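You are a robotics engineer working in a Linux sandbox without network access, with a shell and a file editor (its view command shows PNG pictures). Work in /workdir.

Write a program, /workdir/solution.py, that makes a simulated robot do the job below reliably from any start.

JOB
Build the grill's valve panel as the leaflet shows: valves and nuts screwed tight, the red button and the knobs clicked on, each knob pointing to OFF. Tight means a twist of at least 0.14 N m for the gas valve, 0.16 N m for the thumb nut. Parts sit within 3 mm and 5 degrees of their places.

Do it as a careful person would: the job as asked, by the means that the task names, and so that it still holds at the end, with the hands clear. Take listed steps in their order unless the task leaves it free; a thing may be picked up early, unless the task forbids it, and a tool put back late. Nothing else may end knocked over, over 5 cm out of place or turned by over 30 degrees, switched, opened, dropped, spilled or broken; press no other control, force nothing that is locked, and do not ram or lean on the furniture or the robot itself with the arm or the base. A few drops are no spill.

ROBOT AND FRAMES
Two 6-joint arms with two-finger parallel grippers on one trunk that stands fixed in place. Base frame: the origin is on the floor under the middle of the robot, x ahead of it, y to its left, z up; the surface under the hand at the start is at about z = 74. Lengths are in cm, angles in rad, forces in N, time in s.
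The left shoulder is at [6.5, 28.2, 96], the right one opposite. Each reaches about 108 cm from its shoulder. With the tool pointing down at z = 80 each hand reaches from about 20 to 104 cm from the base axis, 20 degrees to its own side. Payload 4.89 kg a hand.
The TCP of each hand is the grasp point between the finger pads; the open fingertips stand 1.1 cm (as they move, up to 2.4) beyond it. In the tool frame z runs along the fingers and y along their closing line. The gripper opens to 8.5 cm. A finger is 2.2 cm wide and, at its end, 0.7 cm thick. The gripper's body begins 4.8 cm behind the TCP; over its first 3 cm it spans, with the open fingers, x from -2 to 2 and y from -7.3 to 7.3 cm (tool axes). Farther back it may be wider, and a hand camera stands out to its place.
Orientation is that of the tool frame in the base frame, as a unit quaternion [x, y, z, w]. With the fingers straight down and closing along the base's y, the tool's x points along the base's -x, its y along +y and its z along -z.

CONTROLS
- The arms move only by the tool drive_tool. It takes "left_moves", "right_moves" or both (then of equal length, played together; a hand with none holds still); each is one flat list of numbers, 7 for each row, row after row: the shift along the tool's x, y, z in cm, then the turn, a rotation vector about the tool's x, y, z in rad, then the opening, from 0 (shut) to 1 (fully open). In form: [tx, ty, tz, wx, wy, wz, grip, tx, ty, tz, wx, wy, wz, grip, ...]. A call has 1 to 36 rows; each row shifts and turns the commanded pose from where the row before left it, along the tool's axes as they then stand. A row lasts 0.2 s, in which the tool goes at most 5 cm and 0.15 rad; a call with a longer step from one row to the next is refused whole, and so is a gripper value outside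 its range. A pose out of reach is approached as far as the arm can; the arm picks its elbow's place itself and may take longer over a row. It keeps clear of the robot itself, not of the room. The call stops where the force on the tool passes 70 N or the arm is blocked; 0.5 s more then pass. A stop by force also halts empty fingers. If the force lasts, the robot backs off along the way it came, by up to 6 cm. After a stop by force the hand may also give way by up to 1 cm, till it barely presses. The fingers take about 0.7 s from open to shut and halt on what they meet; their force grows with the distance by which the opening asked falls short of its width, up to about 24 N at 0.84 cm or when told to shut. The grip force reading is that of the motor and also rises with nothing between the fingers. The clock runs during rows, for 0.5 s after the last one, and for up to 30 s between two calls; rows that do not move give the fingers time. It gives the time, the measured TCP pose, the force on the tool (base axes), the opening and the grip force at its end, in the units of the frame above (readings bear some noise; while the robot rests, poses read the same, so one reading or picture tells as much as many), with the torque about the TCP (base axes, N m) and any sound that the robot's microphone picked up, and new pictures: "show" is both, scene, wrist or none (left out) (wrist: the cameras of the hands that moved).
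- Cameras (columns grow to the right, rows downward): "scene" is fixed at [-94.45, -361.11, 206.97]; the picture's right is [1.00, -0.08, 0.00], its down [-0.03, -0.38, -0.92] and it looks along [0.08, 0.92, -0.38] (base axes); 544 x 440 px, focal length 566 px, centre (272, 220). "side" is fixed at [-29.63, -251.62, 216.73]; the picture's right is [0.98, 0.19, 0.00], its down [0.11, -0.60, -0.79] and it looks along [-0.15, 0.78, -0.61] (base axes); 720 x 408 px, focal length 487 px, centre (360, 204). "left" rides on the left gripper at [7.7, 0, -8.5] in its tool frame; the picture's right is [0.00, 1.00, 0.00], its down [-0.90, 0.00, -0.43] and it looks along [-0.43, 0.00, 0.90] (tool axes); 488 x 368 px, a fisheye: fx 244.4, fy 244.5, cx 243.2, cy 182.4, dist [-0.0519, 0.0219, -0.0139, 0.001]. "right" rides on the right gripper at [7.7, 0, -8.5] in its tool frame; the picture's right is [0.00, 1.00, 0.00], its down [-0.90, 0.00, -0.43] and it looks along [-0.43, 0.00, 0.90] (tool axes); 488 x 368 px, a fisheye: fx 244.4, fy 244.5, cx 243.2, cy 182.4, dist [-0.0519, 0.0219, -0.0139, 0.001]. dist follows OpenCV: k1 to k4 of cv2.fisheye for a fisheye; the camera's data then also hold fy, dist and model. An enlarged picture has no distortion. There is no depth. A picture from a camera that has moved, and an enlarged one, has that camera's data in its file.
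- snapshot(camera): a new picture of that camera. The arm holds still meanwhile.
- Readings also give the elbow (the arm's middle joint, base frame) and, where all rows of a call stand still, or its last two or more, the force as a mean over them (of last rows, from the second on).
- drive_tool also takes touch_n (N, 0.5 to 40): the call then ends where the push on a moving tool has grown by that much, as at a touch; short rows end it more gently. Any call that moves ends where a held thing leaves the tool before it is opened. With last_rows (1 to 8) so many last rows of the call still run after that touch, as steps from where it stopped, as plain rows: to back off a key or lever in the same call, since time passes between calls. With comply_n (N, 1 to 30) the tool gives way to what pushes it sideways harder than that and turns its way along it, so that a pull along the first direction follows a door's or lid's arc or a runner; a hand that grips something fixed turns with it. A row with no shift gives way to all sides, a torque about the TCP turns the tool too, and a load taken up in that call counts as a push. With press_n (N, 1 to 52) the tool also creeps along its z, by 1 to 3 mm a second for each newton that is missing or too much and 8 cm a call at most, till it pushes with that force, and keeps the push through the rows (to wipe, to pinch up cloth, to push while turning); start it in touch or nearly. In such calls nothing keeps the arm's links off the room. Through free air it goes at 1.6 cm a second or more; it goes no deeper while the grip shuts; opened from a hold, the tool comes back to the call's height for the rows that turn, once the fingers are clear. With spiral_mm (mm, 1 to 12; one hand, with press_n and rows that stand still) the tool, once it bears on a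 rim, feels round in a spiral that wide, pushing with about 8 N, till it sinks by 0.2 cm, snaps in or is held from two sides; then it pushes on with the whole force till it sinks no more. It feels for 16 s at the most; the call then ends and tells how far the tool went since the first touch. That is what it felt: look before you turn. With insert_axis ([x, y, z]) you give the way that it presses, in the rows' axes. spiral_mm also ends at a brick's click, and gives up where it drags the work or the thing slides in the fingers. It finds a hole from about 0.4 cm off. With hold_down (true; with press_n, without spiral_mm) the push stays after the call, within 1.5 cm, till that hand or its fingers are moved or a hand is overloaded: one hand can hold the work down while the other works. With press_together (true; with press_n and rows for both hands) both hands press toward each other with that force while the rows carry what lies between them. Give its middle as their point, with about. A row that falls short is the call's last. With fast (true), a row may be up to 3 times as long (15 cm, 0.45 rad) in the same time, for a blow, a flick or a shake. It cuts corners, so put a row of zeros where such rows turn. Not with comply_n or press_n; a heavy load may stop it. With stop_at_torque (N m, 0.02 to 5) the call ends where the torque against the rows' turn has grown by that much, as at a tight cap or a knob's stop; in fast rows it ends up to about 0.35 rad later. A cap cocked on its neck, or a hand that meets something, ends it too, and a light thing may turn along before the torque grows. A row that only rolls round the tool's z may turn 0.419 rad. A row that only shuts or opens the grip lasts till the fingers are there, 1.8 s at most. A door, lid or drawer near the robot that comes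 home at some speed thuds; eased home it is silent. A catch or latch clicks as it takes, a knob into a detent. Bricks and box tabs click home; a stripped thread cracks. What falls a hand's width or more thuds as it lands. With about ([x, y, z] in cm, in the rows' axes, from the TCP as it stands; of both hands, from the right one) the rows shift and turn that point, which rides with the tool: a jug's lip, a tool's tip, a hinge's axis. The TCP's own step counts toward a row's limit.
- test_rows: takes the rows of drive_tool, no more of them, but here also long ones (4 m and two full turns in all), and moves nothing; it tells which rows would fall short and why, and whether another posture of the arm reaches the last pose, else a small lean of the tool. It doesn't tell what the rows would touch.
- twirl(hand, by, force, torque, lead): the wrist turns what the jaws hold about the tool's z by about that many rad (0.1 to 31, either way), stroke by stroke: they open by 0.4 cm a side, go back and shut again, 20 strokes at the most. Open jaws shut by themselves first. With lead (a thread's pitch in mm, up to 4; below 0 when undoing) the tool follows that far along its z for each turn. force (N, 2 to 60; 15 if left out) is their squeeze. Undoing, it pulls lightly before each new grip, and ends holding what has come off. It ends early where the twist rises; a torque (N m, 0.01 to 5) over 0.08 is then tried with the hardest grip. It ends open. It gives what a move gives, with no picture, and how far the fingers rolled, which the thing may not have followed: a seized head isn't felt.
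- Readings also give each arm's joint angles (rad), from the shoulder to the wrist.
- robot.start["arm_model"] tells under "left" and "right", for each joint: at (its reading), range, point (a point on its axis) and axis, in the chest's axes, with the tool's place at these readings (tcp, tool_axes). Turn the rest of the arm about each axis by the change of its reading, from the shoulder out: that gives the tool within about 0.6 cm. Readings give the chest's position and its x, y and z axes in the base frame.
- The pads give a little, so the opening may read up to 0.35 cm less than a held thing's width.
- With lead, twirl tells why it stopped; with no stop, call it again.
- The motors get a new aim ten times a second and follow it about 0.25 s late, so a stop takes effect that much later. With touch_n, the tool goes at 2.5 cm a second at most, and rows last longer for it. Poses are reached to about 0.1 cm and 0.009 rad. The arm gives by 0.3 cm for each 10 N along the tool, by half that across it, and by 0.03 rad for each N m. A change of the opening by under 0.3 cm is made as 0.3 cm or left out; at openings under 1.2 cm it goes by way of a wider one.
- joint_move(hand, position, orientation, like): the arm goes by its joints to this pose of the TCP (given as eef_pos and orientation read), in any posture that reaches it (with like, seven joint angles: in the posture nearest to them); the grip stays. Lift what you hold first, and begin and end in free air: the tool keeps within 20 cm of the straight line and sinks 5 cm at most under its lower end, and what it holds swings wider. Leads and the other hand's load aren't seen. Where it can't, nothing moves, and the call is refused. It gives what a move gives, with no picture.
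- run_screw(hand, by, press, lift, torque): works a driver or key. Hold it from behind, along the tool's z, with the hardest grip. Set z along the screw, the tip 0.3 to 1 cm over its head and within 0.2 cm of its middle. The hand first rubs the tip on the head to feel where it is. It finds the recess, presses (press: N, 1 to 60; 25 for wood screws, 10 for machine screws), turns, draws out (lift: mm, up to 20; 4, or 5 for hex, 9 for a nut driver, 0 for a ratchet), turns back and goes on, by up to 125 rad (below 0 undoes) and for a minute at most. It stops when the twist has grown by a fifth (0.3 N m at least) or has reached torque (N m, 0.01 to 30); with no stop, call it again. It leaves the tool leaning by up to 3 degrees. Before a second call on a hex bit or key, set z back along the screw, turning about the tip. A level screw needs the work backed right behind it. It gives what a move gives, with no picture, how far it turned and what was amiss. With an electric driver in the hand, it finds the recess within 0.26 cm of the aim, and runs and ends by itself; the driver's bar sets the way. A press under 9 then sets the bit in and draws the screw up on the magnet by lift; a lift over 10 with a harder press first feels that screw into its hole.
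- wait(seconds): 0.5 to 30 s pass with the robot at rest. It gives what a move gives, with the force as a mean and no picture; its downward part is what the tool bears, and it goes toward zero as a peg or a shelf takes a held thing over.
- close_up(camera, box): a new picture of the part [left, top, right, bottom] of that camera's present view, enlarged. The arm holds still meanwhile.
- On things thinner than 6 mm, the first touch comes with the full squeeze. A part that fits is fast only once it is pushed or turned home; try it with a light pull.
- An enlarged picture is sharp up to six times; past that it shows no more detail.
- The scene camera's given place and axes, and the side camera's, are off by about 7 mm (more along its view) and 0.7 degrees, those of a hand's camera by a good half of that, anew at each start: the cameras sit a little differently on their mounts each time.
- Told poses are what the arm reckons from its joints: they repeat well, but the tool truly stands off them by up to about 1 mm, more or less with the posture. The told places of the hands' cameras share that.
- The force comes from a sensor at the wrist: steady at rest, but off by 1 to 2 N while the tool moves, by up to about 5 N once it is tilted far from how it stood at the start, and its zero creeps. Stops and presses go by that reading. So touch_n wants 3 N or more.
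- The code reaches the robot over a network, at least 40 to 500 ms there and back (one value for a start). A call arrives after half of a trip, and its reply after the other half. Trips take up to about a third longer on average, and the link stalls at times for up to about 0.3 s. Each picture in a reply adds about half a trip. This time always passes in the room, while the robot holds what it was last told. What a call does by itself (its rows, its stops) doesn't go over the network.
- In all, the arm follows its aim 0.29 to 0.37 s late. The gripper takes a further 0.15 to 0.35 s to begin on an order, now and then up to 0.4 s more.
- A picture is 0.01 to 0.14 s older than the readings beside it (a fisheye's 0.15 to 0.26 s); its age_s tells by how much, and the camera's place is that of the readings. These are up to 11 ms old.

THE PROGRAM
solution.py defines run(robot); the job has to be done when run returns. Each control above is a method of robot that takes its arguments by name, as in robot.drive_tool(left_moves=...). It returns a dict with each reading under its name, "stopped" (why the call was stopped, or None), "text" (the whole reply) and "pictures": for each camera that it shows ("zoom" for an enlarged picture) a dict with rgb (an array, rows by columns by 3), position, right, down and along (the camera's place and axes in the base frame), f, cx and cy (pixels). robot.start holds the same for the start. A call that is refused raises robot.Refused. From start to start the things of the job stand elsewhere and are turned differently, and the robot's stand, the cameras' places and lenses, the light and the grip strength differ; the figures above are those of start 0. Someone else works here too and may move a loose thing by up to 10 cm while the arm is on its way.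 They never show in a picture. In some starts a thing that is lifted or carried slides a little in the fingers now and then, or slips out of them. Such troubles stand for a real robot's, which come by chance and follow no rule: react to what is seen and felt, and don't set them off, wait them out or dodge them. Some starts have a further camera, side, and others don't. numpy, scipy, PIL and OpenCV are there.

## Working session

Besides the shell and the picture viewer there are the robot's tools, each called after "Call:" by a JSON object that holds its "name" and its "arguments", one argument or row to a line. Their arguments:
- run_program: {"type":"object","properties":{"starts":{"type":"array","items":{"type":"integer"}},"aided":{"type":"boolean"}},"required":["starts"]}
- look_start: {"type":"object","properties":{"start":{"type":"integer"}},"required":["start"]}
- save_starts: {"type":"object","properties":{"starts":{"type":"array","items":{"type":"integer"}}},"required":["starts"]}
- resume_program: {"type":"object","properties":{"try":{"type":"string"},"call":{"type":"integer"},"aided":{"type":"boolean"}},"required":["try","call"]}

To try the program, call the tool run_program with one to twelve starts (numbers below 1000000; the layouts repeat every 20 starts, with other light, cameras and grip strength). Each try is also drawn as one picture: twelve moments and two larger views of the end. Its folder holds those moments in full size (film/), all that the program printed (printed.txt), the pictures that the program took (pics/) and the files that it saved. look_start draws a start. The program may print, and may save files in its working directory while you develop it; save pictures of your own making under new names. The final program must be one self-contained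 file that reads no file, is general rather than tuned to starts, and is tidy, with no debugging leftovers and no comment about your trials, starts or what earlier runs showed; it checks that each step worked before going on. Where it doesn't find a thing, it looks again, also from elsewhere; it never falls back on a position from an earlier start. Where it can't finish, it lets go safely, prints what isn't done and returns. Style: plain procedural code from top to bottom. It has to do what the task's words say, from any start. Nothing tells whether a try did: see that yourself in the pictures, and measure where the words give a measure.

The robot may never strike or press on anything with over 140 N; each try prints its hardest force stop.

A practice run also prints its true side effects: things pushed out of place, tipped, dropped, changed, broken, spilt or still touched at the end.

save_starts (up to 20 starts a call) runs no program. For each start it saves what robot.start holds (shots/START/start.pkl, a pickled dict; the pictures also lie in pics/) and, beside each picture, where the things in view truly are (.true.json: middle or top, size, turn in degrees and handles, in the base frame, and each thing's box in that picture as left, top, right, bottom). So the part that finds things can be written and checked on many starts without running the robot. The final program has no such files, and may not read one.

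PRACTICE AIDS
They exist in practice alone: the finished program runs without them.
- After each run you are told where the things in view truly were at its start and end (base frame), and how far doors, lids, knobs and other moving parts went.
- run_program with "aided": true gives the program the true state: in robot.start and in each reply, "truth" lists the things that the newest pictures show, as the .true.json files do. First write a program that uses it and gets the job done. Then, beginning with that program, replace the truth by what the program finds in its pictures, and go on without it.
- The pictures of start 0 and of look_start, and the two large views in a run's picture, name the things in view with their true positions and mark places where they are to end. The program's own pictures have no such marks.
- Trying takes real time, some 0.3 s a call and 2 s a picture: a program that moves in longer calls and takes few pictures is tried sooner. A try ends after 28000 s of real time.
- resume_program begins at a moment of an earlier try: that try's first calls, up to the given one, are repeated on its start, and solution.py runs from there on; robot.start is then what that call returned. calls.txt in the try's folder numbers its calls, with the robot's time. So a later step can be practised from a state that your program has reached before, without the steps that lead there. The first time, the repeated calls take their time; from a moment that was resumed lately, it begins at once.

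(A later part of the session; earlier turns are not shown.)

```bash
cd /workdir && cat src/*.py | diff - solution.py && echo same && wc -l solution.py && python -c "import ast;ast.parse(open('solution.py').read())" && sed -n 1,400p solution.py
```

```text
same
1511 solution.py
"""Build the grill's valve panel: washers, gas valves, fascia plate, thumb nuts, knobs and spark button.

The hand cameras find the parts by their colour and measure them by fitting their edges. Each part is taken
from above, sighted against its pin, lowered by feel, screwed or clicked home, and then checked in a picture.
Lengths are in cm, angles in rad, forces in N.
"""
import cv2
import numpy as np
from scipy.spatial import cKDTree
from scipy.spatial.transform import Rotation


class Trouble(Exception):
    """A step did not go as planned."""


# ---------------------------------------------------------------------------
# Poses (4 x 4 matrices, cm)
# ---------------------------------------------------------------------------


def frame(position=(0, 0, 0), turn=(0, 0, 0)):
    """A pose from a position and a rotation vector."""
    pose = np.eye(4)
    pose[:3, :3] = Rotation.from_rotvec(turn).as_matrix()
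    pose[:3, 3] = position
    return pose


def upright(position, yaw=0.0):
    return frame(position, (0, 0, yaw))


def inverse(pose):
    return np.linalg.inv(pose)


def carry(pose, points):
    """Points of the pose's own frame, given in the frame around it."""
    return np.asarray(points, float) @ pose[:3, :3].T + pose[:3, 3]


def shifted(pose, shift):
    moved = pose.copy()
    moved[:3, 3] += shift
    return moved


def yaw_of(pose):
    return np.arctan2(pose[1, 0], pose[0, 0])


def tilt_of(pose):
    return np.arccos(np.clip(pose[2, 2], -1, 1))


def turn_of(pose):
    return Rotation.from_matrix(pose[:3, :3]).as_rotvec()


def wrap(angle):
    return (angle + np.pi) % (2 * np.pi) - np.pi


def norm(vectors):
    return np.linalg.norm(vectors, axis=-1)


def unit(vectors):
    return vectors / (norm(vectors)[..., None] + 1e-12)


# ---------------------------------------------------------------------------
# Shapes: convex solids, with points along their edges
# ---------------------------------------------------------------------------


def solid(low, high, smooth=False, trust=(1, 1, 1), spacing=0.2):
    """A convex solid between two level outlines that run counter-clockwise.

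    trust weighs the edges of its bottom, its sides and its top in a fit.
    """
    low, high = np.asarray(low, float), np.asarray(high, float)
    sides = unit(np.cross(np.roll(low, -1, 0) - low, high - low))
    up = np.array([0.0, 0.0, 1.0])
    edges = []
    for i in range(len(low)):
        k = (i + 1) % len(low)
        for start, end, face, sharp, weight in (
                (low[i], low[k], -up, True, trust[0]),
                (low[i], high[i], sides[i - 1], not smooth, trust[1]),
                (high[i], high[k], up, True, trust[2])):
            count = max(1, round(norm(end - start) / spacing))
            if weight:
                edges += [[*(start + (end - start) * (n + 0.5) / count), *unit(end - start),
                           *sides[i], *face, sharp, weight] for n in range(count)]
    normals = np.vstack([sides, up, -up])
    offsets = np.sum(normals * np.vstack([low, high[0], low[0]]), 1)
    return {"edges": np.reshape(edges, (-1, 14)), "normals": normals, "offsets": offsets,
            "corners": np.vstack([low, high])}


def outline(radius, z, corners=32):
    angles = (np.arange(corners) + 0.5) * 2 * np.pi / corners
    return np.stack([radius * np.cos(angles), radius * np.sin(angles), np.full(corners, z)], 1)


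def cylinder(radius, z0, z1, top=None, trust=(1, 1, 1)):
    return solid(outline(radius, z0), outline(top or radius, z1), True, trust)


def disc(radius, z, trust=1):
    """The rim of a hole in a top face."""
    return cylinder(radius, z - 0.001, z, trust=(0, 0, trust))


def hole(radius, trust=1):
    """The rim of a hole in the underside."""
    return cylinder(radius, -0.001, 0, trust=(trust, 0, 0))


def block(x0, x1, y0, y1, z0, z1, trust=(1, 1, 1), spacing=0.4):
    low, high = ([(x0, y0, z), (x1, y0, z), (x1, y1, z), (x0, y1, z)] for z in (z0, z1))
    return solid(low, high, False, trust, spacing)


def placed(shape, pose):
    """The solids of a shape, carried to a pose."""
    moved = []
    for part in shape:
        edges = part["edges"].copy()
        edges[:, :12] = (edges[:, :12].reshape(-1, 3) @ pose[:3, :3].T).reshape(-1, 12)
        edges[:, :3] += pose[:3, 3]
        normals = part["normals"] @ pose[:3, :3].T
        moved.append({"edges": edges, "normals": normals, "corners": carry(pose, part["corners"]),
                      "offsets": part["offsets"] + normals @ pose[:3, 3]})
    return moved


def row(shape, places):
    """Copies of a shape at places along x."""
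    return [part for x in places for part in placed(shape, frame((x, 0, 0)))]


def corners_of(shape, pose):
    return carry(pose, np.vstack([part["corners"] for part in shape]))


def filled(shape):
    """Points that fill a shape."""
    clouds = []
    for part in shape:
        spans = zip(part["corners"].min(0), part["corners"].max(0))
        grid = np.meshgrid(*[np.linspace(low, high, min(40, 2 + int((high - low) / 0.4))) for low, high in spans])
        grid = np.stack(grid, -1).reshape(-1, 3)
        clouds += [part["corners"], grid[np.all(grid @ part["normals"].T < part["offsets"] + 0.01, 1)]]
    return np.vstack(clouds)


def middle_of(shape, pose):
    volumes = [np.prod(np.ptp(part["corners"], axis=0)) for part in shape]
    return carry(pose, np.average([part["corners"].mean(0) for part in shape], 0, volumes))


def grounded(shape, pose):
    """The pose, shifted so that the shape rests on the level z = 0 with its middle over the origin."""
    return shifted(pose, (*-middle_of(shape, pose)[:2], -corners_of(shape, pose)[:, 2].min()))


def hidden(points, eye, shape):
    """Which points a solid of the shape hides from the eye."""
    covered = np.zeros(len(points), bool)
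    for part in shape:
        room = part["offsets"] - 0.012 - points @ part["normals"].T
        rate = (eye - points) @ part["normals"].T
        share = room / np.where(np.abs(rate) < 1e-9, 1e-9, rate)
        enter = np.where(rate < 0, share, 0).max(1)
        leave = np.where(rate >= 0, share, 1).min(1)
        covered |= np.maximum(enter, 0) < np.minimum(leave, 1)
    return covered


# ---------------------------------------------------------------------------
# The parts and the hand. A part's origin is the middle of its underside.
# ---------------------------------------------------------------------------

TABLE = 74.0

# Along the manifold, and along the plate, whose OFF marks lie toward +y.
STUDS, IGNITER, POSTS = (-8.8, -2.4, 4.0), 9.4, (-13.6, 13.6)


def pin(radius, foot, shoulder, tip, tip_radius):
    """A round pin that narrows from its shoulder to a flat tip."""
    return [cylinder(radius, foot, shoulder, trust=(0.3, 1, 0.3)),
            cylinder(radius, shoulder, tip, top=tip_radius, trust=(0, 0, 1))]


# What the parts go onto, at its height above the manifold's feet.
STUD = [cylinder(0.485, 4.5, 5.55, trust=(0.3, 1, 0)), cylinder(0.4, 5.55, 5.8, trust=(0.3, 1, 1))]
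SCREW = pin(0.305, 8.03, 8.63, 8.8, 0.2)
PIN = [disc(0.61, 8.23), *pin(0.305, 8.23, 8.87, 9.13, 0.162)]
STEM = [disc(0.605, 8.4), *pin(0.3, 8.4, 9.48, 9.8, 0.162)]

MANIFOLD = [
    block(-14.5, 14.5, -1.78, 1.78, 0.7, 3.62, trust=(0, 0, 0.15)),
    *row([block(-1.4, 1.4, -5.2, 5.2, 0.1, 0.73, trust=(0, 0, 0.1))], (-11.5, 11.5)),
    *placed([cylinder(0.45, 1.8, 4.4, trust=(0, 0.3, 0.3))], frame((-6.0, 0, 2.25), (-np.pi / 2, 0, 0))),
    *row([cylinder(1.155, 3.7, 4.5), *STUD], STUDS),
    *row([cylinder(0.65, 3.7, 7.7), *SCREW], POSTS),
    *row([cylinder(0.72, 3.7, 8.0, trust=(1, 1, 0)), cylinder(0.72, 8.0, 8.22, top=0.61, trust=(0, 0.5, 0)), *PIN],
         [IGNITER])]
PLATE = [
    block(-15.3, 15.3, -2.9, 2.9, 0, 1.7, trust=(0, 0, 1)),
    *row([disc(0.82, 1.7)], (*STUDS, IGNITER)),
    *row([disc(0.37, 1.7)], POSTS)]
BOARD = [block(-8.5, 8.5, -2.5, 2.5, 0, 1.0, trust=(0, 0, 1)),
         *row([cylinder(0.9, 1.0, 2.0, trust=(0, 0, 0)), cylinder(0.45, 2.0, 2.6, trust=(0, 0, 0))], (-5.8, 0, 5.8))]
LEAFLET = [solid([(-21, -15.3, 0), (21, -15.3, 0), (21, 4, 0), (-21, 4, 0)],
                 [(-21, -10.4, 26.5), (21, -10.4, 26.5), (21, -10.1, 26.5), (-21, -10.1, 26.5)], spacing=1.0)]
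WASHER = [cylinder(1.14, 0, 0.38), disc(0.62, 0.4, trust=0.5)]
VALVE = [
    solid(outline(1.485, 0, 6), outline(1.485, 2.0, 6), spacing=0.15),
    solid(outline(1.485, 2.0, 6), outline(1.2, 2.21, 6), trust=(0, 1, 1), spacing=0.15),
    cylinder(0.735, 2.21, 3.15, trust=(0.5, 1, 0)),
    cylinder(0.735, 3.15, 3.39, top=0.605, trust=(0, 1, 0)),
    *placed(STEM, frame((0, 0, -5.0)))]
NUT = [cylinder(0.68, 0, 0.53, trust=(1, 0.5, 0)), cylinder(1.178, 0.53, 1.4), disc(0.342, 1.41), hole(0.43)]
KNOB = [cylinder(1.8, 0, 0.46), cylinder(1.46, 0.46, 2.2, top=1.51, trust=(0.3, 0.5, 1)),
        cylinder(1.51, 2.2, 2.37, top=1.3, trust=(0, 1, 0)), hole(0.46, trust=2)]
POINTER = [block(-0.173, 0.173, 0.1, 1.31, 2.37, 2.38, trust=(0, 0, 1), spacing=0.08)]
BUTTON = [cylinder(0.956, 0, 1.54), cylinder(0.956, 1.54, 1.8, top=0.7, trust=(0, 1, 0.3)),
          disc(0.96, 1.05, trust=0.7), hole(0.47, trust=2)]

# What each part goes onto, and the height of its underside once it is home.
SEATS = {"washer": (STUD, 4.53), "valve": (STUD, 4.98), "plate": (STEM, 6.33),
         "nut": (SCREW, 8.03), "knob": (STEM, 8.4), "button": (PIN, 8.4)}
SHAPES = {"manifold": MANIFOLD, "plate": PLATE, "leaflet": LEAFLET, "board": BOARD,
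          "washer": WASHER, "valve": VALVE, "nut": NUT, "knob": KNOB, "button": BUTTON}


def finger_tip(width):
    """How far the fingertips stand beyond the TCP at this opening."""
    return np.interp(width, (1.8, 3.0, 4.2, 5.8, 6.8, 8.5), (2.44, 2.39, 2.23, 1.96, 1.71, 1.1))


def finger_shape(width):
    """What hides things from the hand's camera, with a margin, in the tool frame."""
    tip, side, unseen = finger_tip(width), width / 2, (0, 0, 0)
    finger = [block(-1.2, 1.2, side - 0.08, side + 1.0, tip - 4, tip + 0.08, unseen),
              block(-1.6, 1.6, side + 0.3, side + 2.5, tip - 6, tip - 1.8, unseen)]
    return [*finger, *placed(finger, upright((0, 0, 0), np.pi)), block(-2.1, 2.1, -7.3, 7.3, -9, -4.6, unseen)]


def hand_balls(width):
    """Balls (x, y, z, radius) that fill the hand, in the tool frame."""
    tip = finger_tip(width)
    finger = ((0.38, 0.4, 0.42, 0.7), (0.38, 0.4, 0.42, 0), (0.62, 1.2, 0.65, 0.5),
              (0.7, 2.2, 0.72, 0.45), (0.78, 3.3, 0.8, 0.5), (2.0, 5.0, 1.35, 0.6))
    balls = [(i * x, k * (width / 2 + y), tip - back, radius)
             for y, back, radius, x in finger for i in (-1, 1) for k in (-1, 1)]
    palm = [(0, y, -6.8, 2.1) for y in (-5.2, -2.6, 0, 2.6, 5.2)]
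    body = [(0, 0, -10.5, 3.9), (0, 0, -14, 3.9), (0, 0, -18, 4.2), (0, 0, -24.2, 6)]
    cable = [(-4.3, 0, -9.2, 1.4), (-4.3, 0, -11.2, 1.4)]
    camera = [(8.2, -0.8, -9.8, 2.1), (8.2, 0.8, -9.8, 2.1), (5.2, 0, -11.5, 1.8)]
    return np.array(balls + palm + body + cable + camera)


# ---------------------------------------------------------------------------
# Pictures, and fitting a shape's edges to them
# ---------------------------------------------------------------------------


def as_view(picture, tool, width, mount):
    """A picture with what is needed to measure in it; mount is the camera's offset on the hand."""
    told = np.eye(4)
    axes = np.stack([picture["right"], picture["down"], picture["along"]], 1)
    told[:3, :3] = Rotation.from_matrix(axes).as_matrix()
    told[:3, 3] = picture["position"]
    view = {key: picture.get(key) for key in ("rgb", "f", "fy", "cx", "cy", "dist")}
    view.update(told=told, mount=mount, tool=tool, fingers=placed(finger_shape(width), tool),
                tone=cv2.GaussianBlur(np.sqrt(picture["rgb"].astype(np.float32) + 8), (0, 0), 0.9))
    return view


def camera_of(view):
    return view["told"] @ frame(view["mount"][:3], view["mount"][3:])


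def project(view, points, camera=None):
    """The pixels of points in the base frame."""
    local = carry(inverse(camera_of(view) if camera is None else camera), points)
    if view["dist"] is None:
        flat = local[..., :2] / np.maximum(local[..., 2:], 1e-3)
    else:
        angle = np.minimum(np.arctan2(norm(local[..., :2]), local[..., 2]), 1.4)
        bend = np.polyval([*view["dist"][::-1], 1], angle ** 2)
        flat = unit(local[..., :2]) * (angle * bend)[..., None]
    return flat * (view["f"], view["fy"] or view["f"]) + (view["cx"] - 0.5, view["cy"] - 0.5)


def in_picture(view, pixels, margin=3):
    height, width = view["rgb"].shape[:2]
    inside = np.all((pixels > margin) & (pixels < (width - 1 - margin, height - 1 - margin)), -1)
    if view["dist"] is not None:
        inside &= norm(pixels - (view["cx"], view["cy"])) < 0.96 * view["f"]
    return inside


def sample(image, pixels):
    """The image's values at an array of pixels with two or more axes."""
    grid = pixels.reshape(pixels.shape[0], -1, 2).astype(np.float32)
    values = cv2.remap(image, grid[..., 0], grid[..., 1], cv2.INTER_LINEAR, borderMode=cv2.BORDER_REPLICATE)
    return values.reshape(pixels.shape[:-1] + image.shape[2:])


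def visible_edges(view, shape, pose, cover=()):
    """Edge points of the shape that the view can show: place, pixel, normal, trust, pixels per cm."""
    edges = np.vstack([part["edges"] for part in shape])
    eye = camera_of(view)[:3, 3]
    own_eye = carry(inverse(pose), eye)
    facing = [np.sum((own_eye - edges[:, :3]) * edges[:, k:k + 3], 1) > 0 for k in (6, 9)]
    edges = edges[np.where(edges[:, 12] > 0, facing[0] | facing[1], facing[0] ^ facing[1])]
    edges = edges[in_picture(view, project(view, carry(pose, edges[:, :3])))]
    edges = edges[~hidden(edges[:, :3], own_eye, shape)]
    edges = edges[~hidden(carry(pose, edges[:, :3]), eye, [*view["fingers"], *cover])]
    points = carry(pose, edges[:, :3])
    pixels = project(view, points)
    along = (project(view, carry(pose, edges[:, :3] + 0.01 * edges[:, 3:6])) - pixels) / 0.01
    across = unit(np.cross(edges[:, 3:6] @ pose[:3, :3].T, points - eye))
    normals = unit(along[:, ::-1] * (1, -1))
    scale = np.abs(np.sum((project(view, points + 0.01 * across) - pixels) * normals, 1)) / 0.01
    return edges[:, :3], pixels, normals, edges[:, 13] * np.minimum(1, 1.5 * norm(along) / scale), scale


def edge_offsets(view, pixels, normals, spread):
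    """How far along each normal the picture has an edge, within about spread pixels, and how surely."""
    reach = int(np.ceil(2.5 * spread.max())) + 2
    steps = np.arange(-reach, reach + 1)
    lines = pixels[:, None] + steps[:, None] * normals[:, None]
    aside = 1.2 * (normals[:, ::-1] * (1, -1))[:, None]
    profile = sum(sample(view["tone"], lines + k * aside) for k in (-1, 0, 1)) / 3
    slope = norm(profile[:, 2:] - profile[:, :-2]) / 2
    before, here, after = slope[:, :-2], slope[:, 1:-1], slope[:, 2:]
    offsets = steps[2:-2] + np.clip(0.5 * (before - after) / (before - 2 * here + after - 1e-9), -0.5, 0.5)
    strength = np.where((here >= before) & (here > after), here ** 2 / (here ** 2 + 0.12 ** 2), 0)
    weights = strength * np.sqrt(here) * np.exp(-0.5 * (offsets / spread[:, None]) ** 2)
    total = weights.sum(1)
    return (weights * offsets).sum(1) / (total + 1e-9), total / (total + 0.15)


def nudged(pose, change):
    """The pose shifted, and turned about its own origin, along the base axes."""
    moved = shifted(pose, change[:3])
    moved[:3, :3] = frame(turn=change[3:6])[:3, :3] @ pose[:3, :3]
    return moved


def fit(views, shape, pose, freedom, slack=0.3, cover=(), mount_freedom=None):
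    """Move the shape till its edges lie on those of the views; gives the pose and the share that match.

    freedom is how far each of the six shifts and turns may be expected to go, slack how far
    (cm) the edges may be off at first. With mount_freedom, the camera's mount is fitted too.
    """
    freedom = np.concatenate([freedom, np.zeros(6) if mount_freedom is None else mount_freedom])
    free = np.flatnonzero(freedom)
    mount = views[0]["mount"]
    first_pose, first_mount, change = pose, mount.copy(), np.zeros(12)
    match = 0.0
    for width in [*np.geomspace(slack, 0.02, 3 + int(3 * np.log(slack / 0.02))), 0.02, 0.02]:
        system, target = np.diag(freedom[free] ** -2.0), -change[free] / freedom[free] ** 2
        found, sought = 0.0, 1e-9
        for view in views:
            points, pixels, normals, trust, scale = visible_edges(view, shape, pose, cover)
            if len(points) < 4:
                continue
            spread = np.maximum(width * scale, 0.9)
            offsets, sure = edge_offsets(view, pixels, normals, spread)
            rates = []
            for step in 1e-4 * np.eye(12)[free]:
                camera = camera_of(view) @ frame(step[6:9], step[9:])
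                moved = project(view, carry(nudged(pose, step), points), camera)
                rates.append(np.sum((moved - pixels) * normals, 1) / 1e-4)
            rates = np.reshape(rates, (len(free), len(points)))
            weighted = rates * trust * sure / (2 * spread) ** 2
            system, target = system + weighted @ rates.T, target + weighted @ offsets
            found, sought = found + trust @ sure, sought + trust.sum()
        change[free] += np.linalg.solve(system, target)
        pose, match = nudged(first_pose, change), found / max(sought, 12)
        mount[:] = first_mount + change[6:]
    return pose, match


def best_fit(views, shape, poses, freedom, slack, cover=()):
    """The best of the fits from each of the poses."""
    return max((fit(views, shape, pose, freedom, slack, cover) for pose in poses), key=lambda found: found[1])


# ---------------------------------------------------------------------------
# Finding things on the table
```

```bash
cd /workdir && sed -n 400,800p solution.py
```

```text
# Finding things on the table
# ---------------------------------------------------------------------------

CELL = 0.3
GRID = np.stack(np.meshgrid(np.arange(12, 100, CELL), np.arange(-60, 75, CELL), [TABLE], indexing="ij"), -1)[:, :, 0]

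# Logarithms of red to green, green to blue and brightness, less those of the table.
COLOURS = {
    "table": ((-0.06, -0.05, -0.4), (0.05, 0.07, 0.27)),
    "manifold": ((-0.17, -0.28, -0.25), (-0.05, -0.09, 0.35)),
    "plate": ((-0.45, -0.18, -0.6), (-0.16, 0.02, 0.4)),
    "leaflet": ((-0.4, -0.3, -1.5), (0.0, -0.06, 0.7)),
    "board": ((0.04, 0.06, -0.8), (0.7, 0.25, 0.35)),
    "washer": ((0.22, -0.06, -0.9), (0.6, 0.25, 0.2)),
    "valve": ((-0.05, 0.25, -1.0), (0.3, 1.5, 0.7)),
    "nut": ((-0.14, -0.26, -0.2), (0.0, -0.05, 0.7)),
    "knob": ((-0.18, -0.3, -1.5), (-0.03, -0.08, -0.22)),
    "button": ((0.35, -0.28, -1.0), (1.1, 0.02, 0.2))}
# The patch of colour that a thing shows from above: length, width and height.
PATCHES = {
    "manifold": (29, 3.6, 3.6), "plate": (30.6, 5.8, 1.7), "leaflet": (42, 8, 0), "board": (17, 5, 1.0),
    "washer": (2.2, 2.2, 0.3), "valve": (2.8, 2.8, 1.7), "nut": (2.2, 2.2, 1.3), "knob": (3.0, 3.0, 1.8),
    "button": (1.8, 1.8, 1.3)}
# The tilts at which a part may rest: upright, leaning on something, on its side, overturned.
TILTS = {"washer": (0, 0.5, 1.0), "valve": (0, 0.6, np.pi / 2), "nut": (0, 0.35, np.pi / 2, np.pi),
         "knob": (0, 0.35, 1.7, np.pi), "button": (0, 0.35, np.pi / 2, np.pi)}
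PEG_HEIGHT = 2.0


def tinted(view):
    """The view's colours against the table's, and which of its pixels can show the table."""
    if "tint" not in view:
        eye, usable = camera_of(view)[:3, 3], np.zeros(view["rgb"].shape[:2], np.uint8)
        usable[in_picture(view, np.indices(usable.shape[::-1]).T)] = 1
        for part in view["fingers"]:
            pixels = project(view, filled([part])).astype(np.int32)
            cv2.fillConvexPoly(usable, cv2.convexHull(pixels), 0)
        red, green, blue = cv2.split(np.log(cv2.GaussianBlur(view["rgb"].astype(np.float32), (0, 0), 0.8) + 12))
        tint = cv2.merge([red - green, green - blue, green])
        pixels = project(view, GRID[45:190:3, 110:350:3])
        near = (sample(usable, pixels) > 0) & (norm(GRID[45:190:3, 110:350:3, :2] - eye[:2]) < 35)
        colours = sample(tint, pixels)[near]
        typical = np.median(colours, 0)
        for reach in (0.1, 0.05, 0.03):
            misfit = norm((colours - typical)[:, :2])
            typical = np.median(colours[misfit <= max(reach, np.percentile(misfit, 20))], 0)
        view.update(tint=tint - typical, usable=cv2.erode(usable, np.ones((7, 7))).astype(np.float32))
    return view["tint"], view["usable"]


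def top_views(views, colour, height):
    """For each view and each cell of the grid: whether it has the colour at that height, and the view's weight."""
    shares, weights = [], []
    for view in views:
        tint, usable = tinted(view)
        points, (low, high) = GRID + np.multiply.outer(height, (0, 0, 1)), COLOURS[colour]
        pixels, eye = project(view, points), camera_of(view)[:3, 3]
        in_sight = ~hidden(points.reshape(-1, 3), eye, view.get("cover", ())).reshape(points.shape[:2])
        shares.append(sample(np.all((tint > low) & (tint < high), -1).astype(np.float32), pixels))
        weights.append(sample(usable, pixels) * in_sight * unit(eye - points)[..., 2] ** 12)
    return np.array(shares), np.array(weights, np.float32)


def top_view(views, colour, height):
    shares, weights = top_views(views, colour, height)
    return np.sum(shares * weights, 0) / (weights.sum(0) + 0.01)


def likely_places(views, kind, allowed, lift=0.0, alone=True):
    """Poses that high over the table, best first, where a patch like this kind's stands out; alone: from bare table."""
    length, width, height = PATCHES[kind]
    share, bare = top_view(views, kind, height + lift), top_view(views, "table", height + lift)
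    reach = np.arange(-int((length / 2 + 3) / CELL), int((length / 2 + 3) / CELL) + 1) * CELL
    x, y = np.meshgrid(reach, reach, indexing="ij")
    yaws, scores = np.arange(0, np.pi, 0.04) if length > width else [0.0], []
    for yaw in yaws:
        along, across = x * np.cos(yaw) + y * np.sin(yaw), y * np.cos(yaw) - x * np.sin(yaw)
        outside = np.maximum(abs(along) - length / 2, abs(across) - width / 2)
        if length == width:
            outside = np.hypot(x, y) - width / 2
        rim = (outside > 0.3) & (outside < 1.8) & ((across > 0) | (kind != "leaflet"))
        inner, rim = (outside < 0) / np.sum(outside < 0), rim / rim.sum()
        around = np.minimum(1, 0.2 + 1.2 * cv2.filter2D(bare, -1, rim)) if alone else 1
        scores.append(cv2.filter2D(share, -1, inner - rim) * around)
    score, turn, places = np.max(scores, 0) * allowed, np.argmax(scores, 0), []
    spots = GRID + np.multiply.outer(lift, (0, 0, 1))
    while len(places) < 8 and score.max() > 0.15:
        cell = np.unravel_index(score.argmax(), score.shape)
        places.append((upright(spots[cell], yaws[turn[cell]]), score[cell]))
        score[norm(GRID - GRID[cell]) < max(width, length / 2)] = 0
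    return places


def resting_poses(kind, place, tilt=0):
    """The poses that a thing may have at that tilt where its patch was seen."""
    yaws = {"manifold": (0, np.pi), "plate": (0, np.pi), "valve": np.arange(3) * np.pi / 9}.get(kind, [0])
    if 0 < tilt < np.pi:
        yaws = np.arange(16) * np.pi / 8
    rest = grounded(SHAPES[kind], frame(turn=(0, tilt, 0))) if tilt else np.eye(4)
    return [place @ upright((0, 0, 0), yaw) @ rest for yaw in yaws]


def nearest_views(views, pose, count):
    seeing = [view for view in views if sample(tinted(view)[1], project(view, pose[None, None, :3, 3]))[0, 0] > 0.5]
    return sorted(seeing, key=lambda view: norm((camera_of(view) - pose)[:2, 3]))[:count]


def distance_from(patches):
    """How far each cell of the grid lies from the nearest patch; a patch is the outline around some points."""
    free = np.ones(GRID.shape[:2], np.uint8)
    for points in patches:
        cells = (points - GRID[0, 0])[:, 1::-1] / CELL
        cv2.fillConvexPoly(free, cv2.convexHull(np.round(cells).astype(np.int32)), 0)
    return cv2.distanceTransform(free, cv2.DIST_L2, 5) * CELL


def footprint(things, margin):
    """The cells of the grid under or near these things."""
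    return distance_from([corners_of([part], thing["pose"]) for thing in things for part in thing["shape"]]) <= margin


def candidates(views, kind, shape, places):
    """Things of this kind fitted at the places, the most convincing first."""
    found = []
    for place, score in places:
        near = nearest_views(views, place, 2)
        if near and score > 0.3:
            poses = resting_poses(kind, place) + (resting_poses(kind, place, np.pi / 2) if kind == "valve" else [])
            pose, match = best_fit(near, shape, poses, (1, 1, 0.1, 0, 0, 0.2), 0.4)
            found.append({"kind": kind, "shape": shape, "pose": pose, "match": match, "score": score})
    return sorted(found, key=lambda thing: -thing["match"] * thing["score"])


def find_things(views, assembly, loose):
    """The manifold with all that is mounted on it, the furnishings, and the loose parts named in the list."""
    places = likely_places(views, "manifold", True)
    if "plate" not in loose:
        lift = SEATS["plate"][1]
        places = [(shifted(place, (0, 0, -lift)), score) for place, score in likely_places(views, "plate", True, lift)]
    things = candidates(views, "manifold", assembly, places[:2])[:1]
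    for kind in ("plate", "leaflet", "board", "washer", "valve", "button", "knob", "nut"):
        count = loose.count(kind) if kind in SEATS else 1
        if count:
            taken = footprint([thing for thing in things if (thing["kind"], kind) != ("board", "washer")], 0.6)
            places = likely_places(views, kind, ~taken, PEG_HEIGHT if kind == "washer" else 0, kind != "washer")
            things += candidates(views, kind, SHAPES[kind], places[:count + 1])[:count]
    return things


def stray_places(views, things, kind, taken, area):
    """Places on the table and on broad tops where a part of this kind may have come to rest, the likelier first."""
    tops = [placed([part], thing["pose"])[0] for thing in things if thing["kind"] in ("manifold", "board", "plate")
            for part in thing["shape"] if np.ptp(part["corners"], axis=0)[:2].min() > 1.7]
    lift = np.max([(distance_from([top["corners"]]) <= 0.35) * (top["corners"][:, 2].max() - TABLE) for top in tops], 0)
    cover = [top for top in tops if norm(np.ptp(top["corners"], axis=0)) > 20]
    # A wall stands behind the leaflet, so the hand keeps to this side of it.
    allowed = ~footprint([*taken, *(thing for thing in things if thing["kind"] == "leaflet")], 0.6)
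    allowed = allowed * (GRID[..., 0] < area[:, 0].max() + 10) * np.interp(distance_from([area]), (5, 30), (1, 0.4))
    places = likely_places([{**view, "cover": cover} for view in views], kind, allowed, lift, False)
    return [place for place, score in sorted(places, key=lambda found: -found[1] - 0.04 * found[0][2, 3])]


def clutter_of(views, things):
    """Points over whatever else stands on the table; the wider it is, the taller it is taken to be."""
    shares, weights = top_views(views, "table", 0)
    bare = np.take_along_axis(shares, weights.argmax(0)[None], 0)[0] > 0.5
    tall = [thing for thing in things if thing["kind"] == "manifold"]
    taken = ~bare & (weights.max(0) > 0.02) & ~footprint(things, 1.5) & ~footprint(tall, 4.5)
    depth = cv2.distanceTransform(taken.astype(np.uint8), cv2.DIST_L2, 5) * CELL
    return GRID[taken] + np.outer(np.minimum(3 + 1.8 * depth[taken], 28), (0, 0, 1))


# ---------------------------------------------------------------------------
# Moving the arms
# ---------------------------------------------------------------------------

DOWN = np.diag([-1.0, 1.0, -1.0, 1.0])
FULL_WIDTH = 8.5
# The front and the top of the beam that carries the arms, with a margin.
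STAND = (17.0, 84.0)


def pointing_down(position, yaw=0.0):
    """The tool's pose with the fingers down; at yaw 0 the camera is on the robot's side."""
    return upright(position, yaw) @ DOWN


def note(arm, reply):
    """Keep the arm's readings from a reply."""
    side = arm["side"]
    arm["tool"] = frame(reply[side + "_eef_pos"], Rotation.from_quat(reply[side + "_orientation"]).as_rotvec())
    arm["joints"] = np.array(reply[side + "_joint angles"])
    arm["width"] = reply[side + "_grip_width"]
    arm["force"] = np.array(reply[side + "_force"])
    arm["torque"] = np.array(reply[side + "_torque"])
    if "snap" in str(reply.get("heard")):
        arm["last_load"]["clicked"] = True
    return reply


def new_arm(robot, side):
    model, chest = robot.start["arm_model"][side], np.array(robot.start["chest position"])
    arm = {"robot": robot, "side": side, "outward": 1 if side == "left" else -1, "model": model, "chest": chest,
           "base": chest + model["point"][0], "mount": np.zeros(6), "calibrated": False, "opening": FULL_WIDTH,
           "load": None, "last_load": {}, "swing": 0.0, "barred": []}
    note(arm, robot.start)
    arm["aim"] = arm["tool"]
    return arm


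def holds(arm, kind):
    return arm["load"] is not None and arm["load"]["kind"] == kind


def linkage(arm, joints):
    """The tool's pose, and a point and the axis of each joint, at these joint angles."""
    model, carried, points, axes = arm["model"], frame(arm["chest"]), [], []
    for point, axis, turn in zip(np.array(model["point"]), np.array(model["axis"]), joints - model["at"]):
        points.append(carry(carried, point))
        axes.append(carried[:3, :3] @ axis)
        step = np.eye(4)
        step[:3, :3] = cv2.Rodrigues(axis * turn)[0]
        step[:3, 3] = point - step[:3, :3] @ point
        carried = carried @ step
    tool = frame(model["tcp"])
    tool[:3, :3] = np.transpose(model["tool_axes"])
    return carried @ tool, np.array(points), np.array(axes)


def joints_for(arm, goal):
    """Joint angles for a tool pose, in the posture that the arm began in; None if it is too far."""
    joints = np.array(arm["model"]["at"])
    tool, points, axes = linkage(arm, joints)
    bearings = [np.arctan2(*(pose[1::-1, 3] - points[0, 1::-1])) for pose in (tool, goal)]
    joints[0] += axes[0, 2] * (bearings[1] - bearings[0])
    joints[6] += turn_of(inverse(linkage(arm, joints)[0]) @ goal)[2] * np.sign(axes[6] @ tool[:3, 2])
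    for _ in range(25):
        tool, points, axes = linkage(arm, joints)
        miss = np.concatenate([(goal - tool)[:3, 3] / 40, turn_of(goal @ inverse(tool))])
        if norm(miss) < 1e-4:
            joints[6] = wrap(joints[6])
            return joints
        rates = np.vstack([np.cross(axes, tool[:3, 3] - points).T / 40, axes.T])
        step = np.linalg.solve(rates.T @ rates + 1e-4 * np.eye(7), rates.T @ miss)
        joints += step * min(1, 0.5 / np.abs(step).max())
    return None


def reaches(arm, tool):
    """Whether the joints allow this pose, clear of the table, the upper arm, the stand and the other arm's base."""
    joints = joints_for(arm, tool)
    ways = [offset(tool, pose) for pose in arm["barred"]]
    if joints is None or any(norm(way[:2]) < 4 and norm(way[3:]) < 0.3 for way in ways):
        return False
    low, high = np.transpose(arm["model"]["range"])
    spare = np.array([0.1, 0.1, -1, 0.12, 0.1, 0.1, 0.15])
    _, points, axes = linkage(arm, joints)
    shoulder, upper_arm, wrist = points[1], np.cross(axes[3], np.cross(points[3] - points[1], axes[3])), points[4:]
    balls = hand_balls(FULL_WIDTH)
    middles, radii = carry(tool, balls[:, :3]), balls[:, 3:]
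    return (np.all((joints > low + spare) & (joints < high - spare))
            and wrist[0, 2] > TABLE + 14
            and np.all(norm(middles[:, None] - np.linspace(shoulder, shoulder + upper_arm, 12)) - radii > 8.6)
            and np.all(np.any((middles - radii)[:, ::2] > STAND, 1))
            and norm(wrist[:, :2] - arm["base"][:2] * (1, -1)).min() > 21)


def rows_for(arm, poses):
    steps = [inverse(before) @ pose for before, pose in zip([arm["aim"], *poses], poses)]
    rows = [[*step[:3, 3], *turn_of(step), arm["opening"] / FULL_WIDTH] for step in steps]
    return {arm["side"] + "_moves": np.ravel(rows).tolist()}


def offset(pose, goal):
    """The shift and the turn, along the base axes, from the pose to the goal."""
    return np.concatenate([(goal - pose)[:3, 3], turn_of(goal @ inverse(pose))])


def drive(arm, poses, **options):
    """Play a list of tool poses as rows, at the arm's present opening; gives the last reply."""
    for first in range(0, len(poses), 36):
        batch = poses[first:first + 36]
        reply = note(arm, arm["robot"].drive_tool(**rows_for(arm, batch), **options))
        lag = offset(batch[-1], arm["tool"])
        if reply["stopped"] or "press_n" in options or norm(lag[:3]) > 0.2 or norm(lag[3:]) > 0.012:
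            arm["aim"] = arm["tool"]
        else:
            arm["aim"] = nudged(batch[-1], 0.25 * lag)
        if arm["load"] and (arm["width"] < 1 or "left the tool" in (reply["stopped"] or "")):
            lost, arm["load"] = arm["load"], None
            raise Trouble(f"the {lost['kind']} slipped out of the fingers")
        if "out of reach" in reply["text"] and not reply["stopped"] and norm(lag[:3]) > 0.3:
            arm["barred"].append(batch[-1])
        if reply["stopped"] or norm(lag[:3]) > 1 or norm(lag[3:]) > 0.1:
            break
    return reply


def line(arm, start, goal, pace):
    """Poses along a straight line, pace cm apart at most; the wrist turns the way that its joints allow."""
    way = offset(start, goal)
    ends = [joints_for(arm, pose) if norm(way[:2]) > 5 or norm(way[3:]) > 0.3 else None for pose in (start, goal)]
    by_joints = ends[0] is not None and ends[1] is not None
    sweep = norm(way[3:]) + (np.sum(np.abs(ends[1] - ends[0])[[0, 5, 6]]) if by_joints else 0)
    fine = []
    for share in np.linspace(0, 1, 4 + int(norm(way[:3]) / pace * 4 + sweep / 0.03))[1:-1]:
        pose = nudged(start, share * way)
        if by_joints:
            pose[:3, :3] = linkage(arm, ends[0] + share * (ends[1] - ends[0]))[0][:3, :3]
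        fine.append(pose)
    poses = [start]
    for pose, following in zip(fine, [*fine[1:], goal]):
        step = offset(poses[-1], following)
        if norm(step[:3]) > pace or norm(step[3:]) > 0.14:
            poses.append(pose)
    return [*poses[1:], goal]


def route(arm, goals, pace):
    poses = [arm["aim"]]
    for goal in goals:
        poses += line(arm, poses[-1], goal, pace)
    return poses[1:]


def move(arm, *goals, pace=4.0, rest=1):
    """Go through the goals in straight lines and rest some rows at the last."""
    reply = drive(arm, route(arm, goals, pace) + [goals[-1]] * rest)
    if not reply["stopped"] and 0.3 < norm(offset(arm["tool"], goals[-1])[:3]) < 1.5:
        reply = drive(arm, route(arm, goals[-1:], pace) + [goals[-1]] * rest)
    miss = offset(arm["tool"], goals[-1])
    if reply["stopped"] or norm(miss[:3]) > 0.6 or norm(miss[3:]) > 0.06:
        raise Trouble(f"the {arm['side']} hand stopped short: {reply['stopped'] or 'out of reach'}")


def feel(arm, goal, force, pace):
    """Go toward the goal till the tool meets something; gives how far above the goal it ended."""
    drive(arm, route(arm, [goal], pace), touch_n=force)
    return (arm["tool"] - goal)[2, 3]


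def press(arm, force, **options):
    """Push down with this force; the arm gives by 0.03 cm for each newton."""
    drive(arm, [arm["aim"]] * 6, press_n=force, **options)
    arm["aim"] = shifted(arm["tool"], (0, 0, -0.03 * arm["force"][2]))


def set_fingers(arm, width):
    arm["opening"] = min(width, FULL_WIDTH)
    drive(arm, [arm["aim"]] * 3)


def settle(arm, goal):
    """Go to the goal and trim the tool's place till it reads within a few tenths of a millimetre."""
    move(arm, goal, pace=1.5)
    for _ in range(3):
        miss = offset(arm["tool"], goal)
        if norm(miss[:2]) < 0.06 and norm(miss[3:]) < (0.005 if holds(arm, "plate") else 0.012):
            return
        drive(arm, [nudged(arm["aim"], 0.7 * miss)])


def snapshot(arm):
    picture = arm["robot"].snapshot(camera=arm["side"])["pictures"][arm["side"]]
    arm["lens"] = as_view(picture, arm["tool"], arm["width"], arm["mount"])
    if arm["load"]:
        arm["lens"]["fingers"] += placed(arm["load"]["shape"], arm["tool"] @ arm["hold"])
    arm["camera"] = inverse(arm["tool"]) @ arm["lens"]["told"]
    return arm["lens"]


def close_up(arm, points, margin=0.8):
    """An enlarged picture that holds the points, with a margin in cm."""
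    lens, camera = arm["lens"], arm["tool"] @ arm["camera"] @ frame(arm["mount"][:3], arm["mount"][3:])
    pixels = project(lens, points, camera)
    middle = (pixels.min(0) + pixels.max(0)) / 2
    half = max(40, np.ptp(pixels, axis=0).max() / 2 + margin * lens["f"] / norm(points - camera[:3, 3]).min())
    size = np.array(lens["rgb"].shape[1::-1])
    middle = np.clip(middle, 20, size - 20)
    box = np.concatenate([np.maximum(middle - half, 0), np.minimum(middle + half, size)])
    picture = arm["robot"].close_up(camera=arm["side"], box=[int(x) for x in box])["pictures"]["zoom"]
    return as_view(picture, arm["tool"], arm["width"], arm["mount"])


# ---------------------------------------------------------------------------
# Room for the hand
# ---------------------------------------------------------------------------

HIGH = TABLE + 32
AMPLE = 1.5


def obstacles(bench, without=None):
    clouds = [carry(thing["pose"], filled(thing["shape"])) for thing in bench["things"] if thing is not without]
    return cKDTree(np.vstack([*clouds, bench["clutter"]]))


def clearance(room, pose, balls):
    return np.min(room.query(carry(pose, balls[:, :3]), distance_upper_bound=10)[0] - balls[:, 3])
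```

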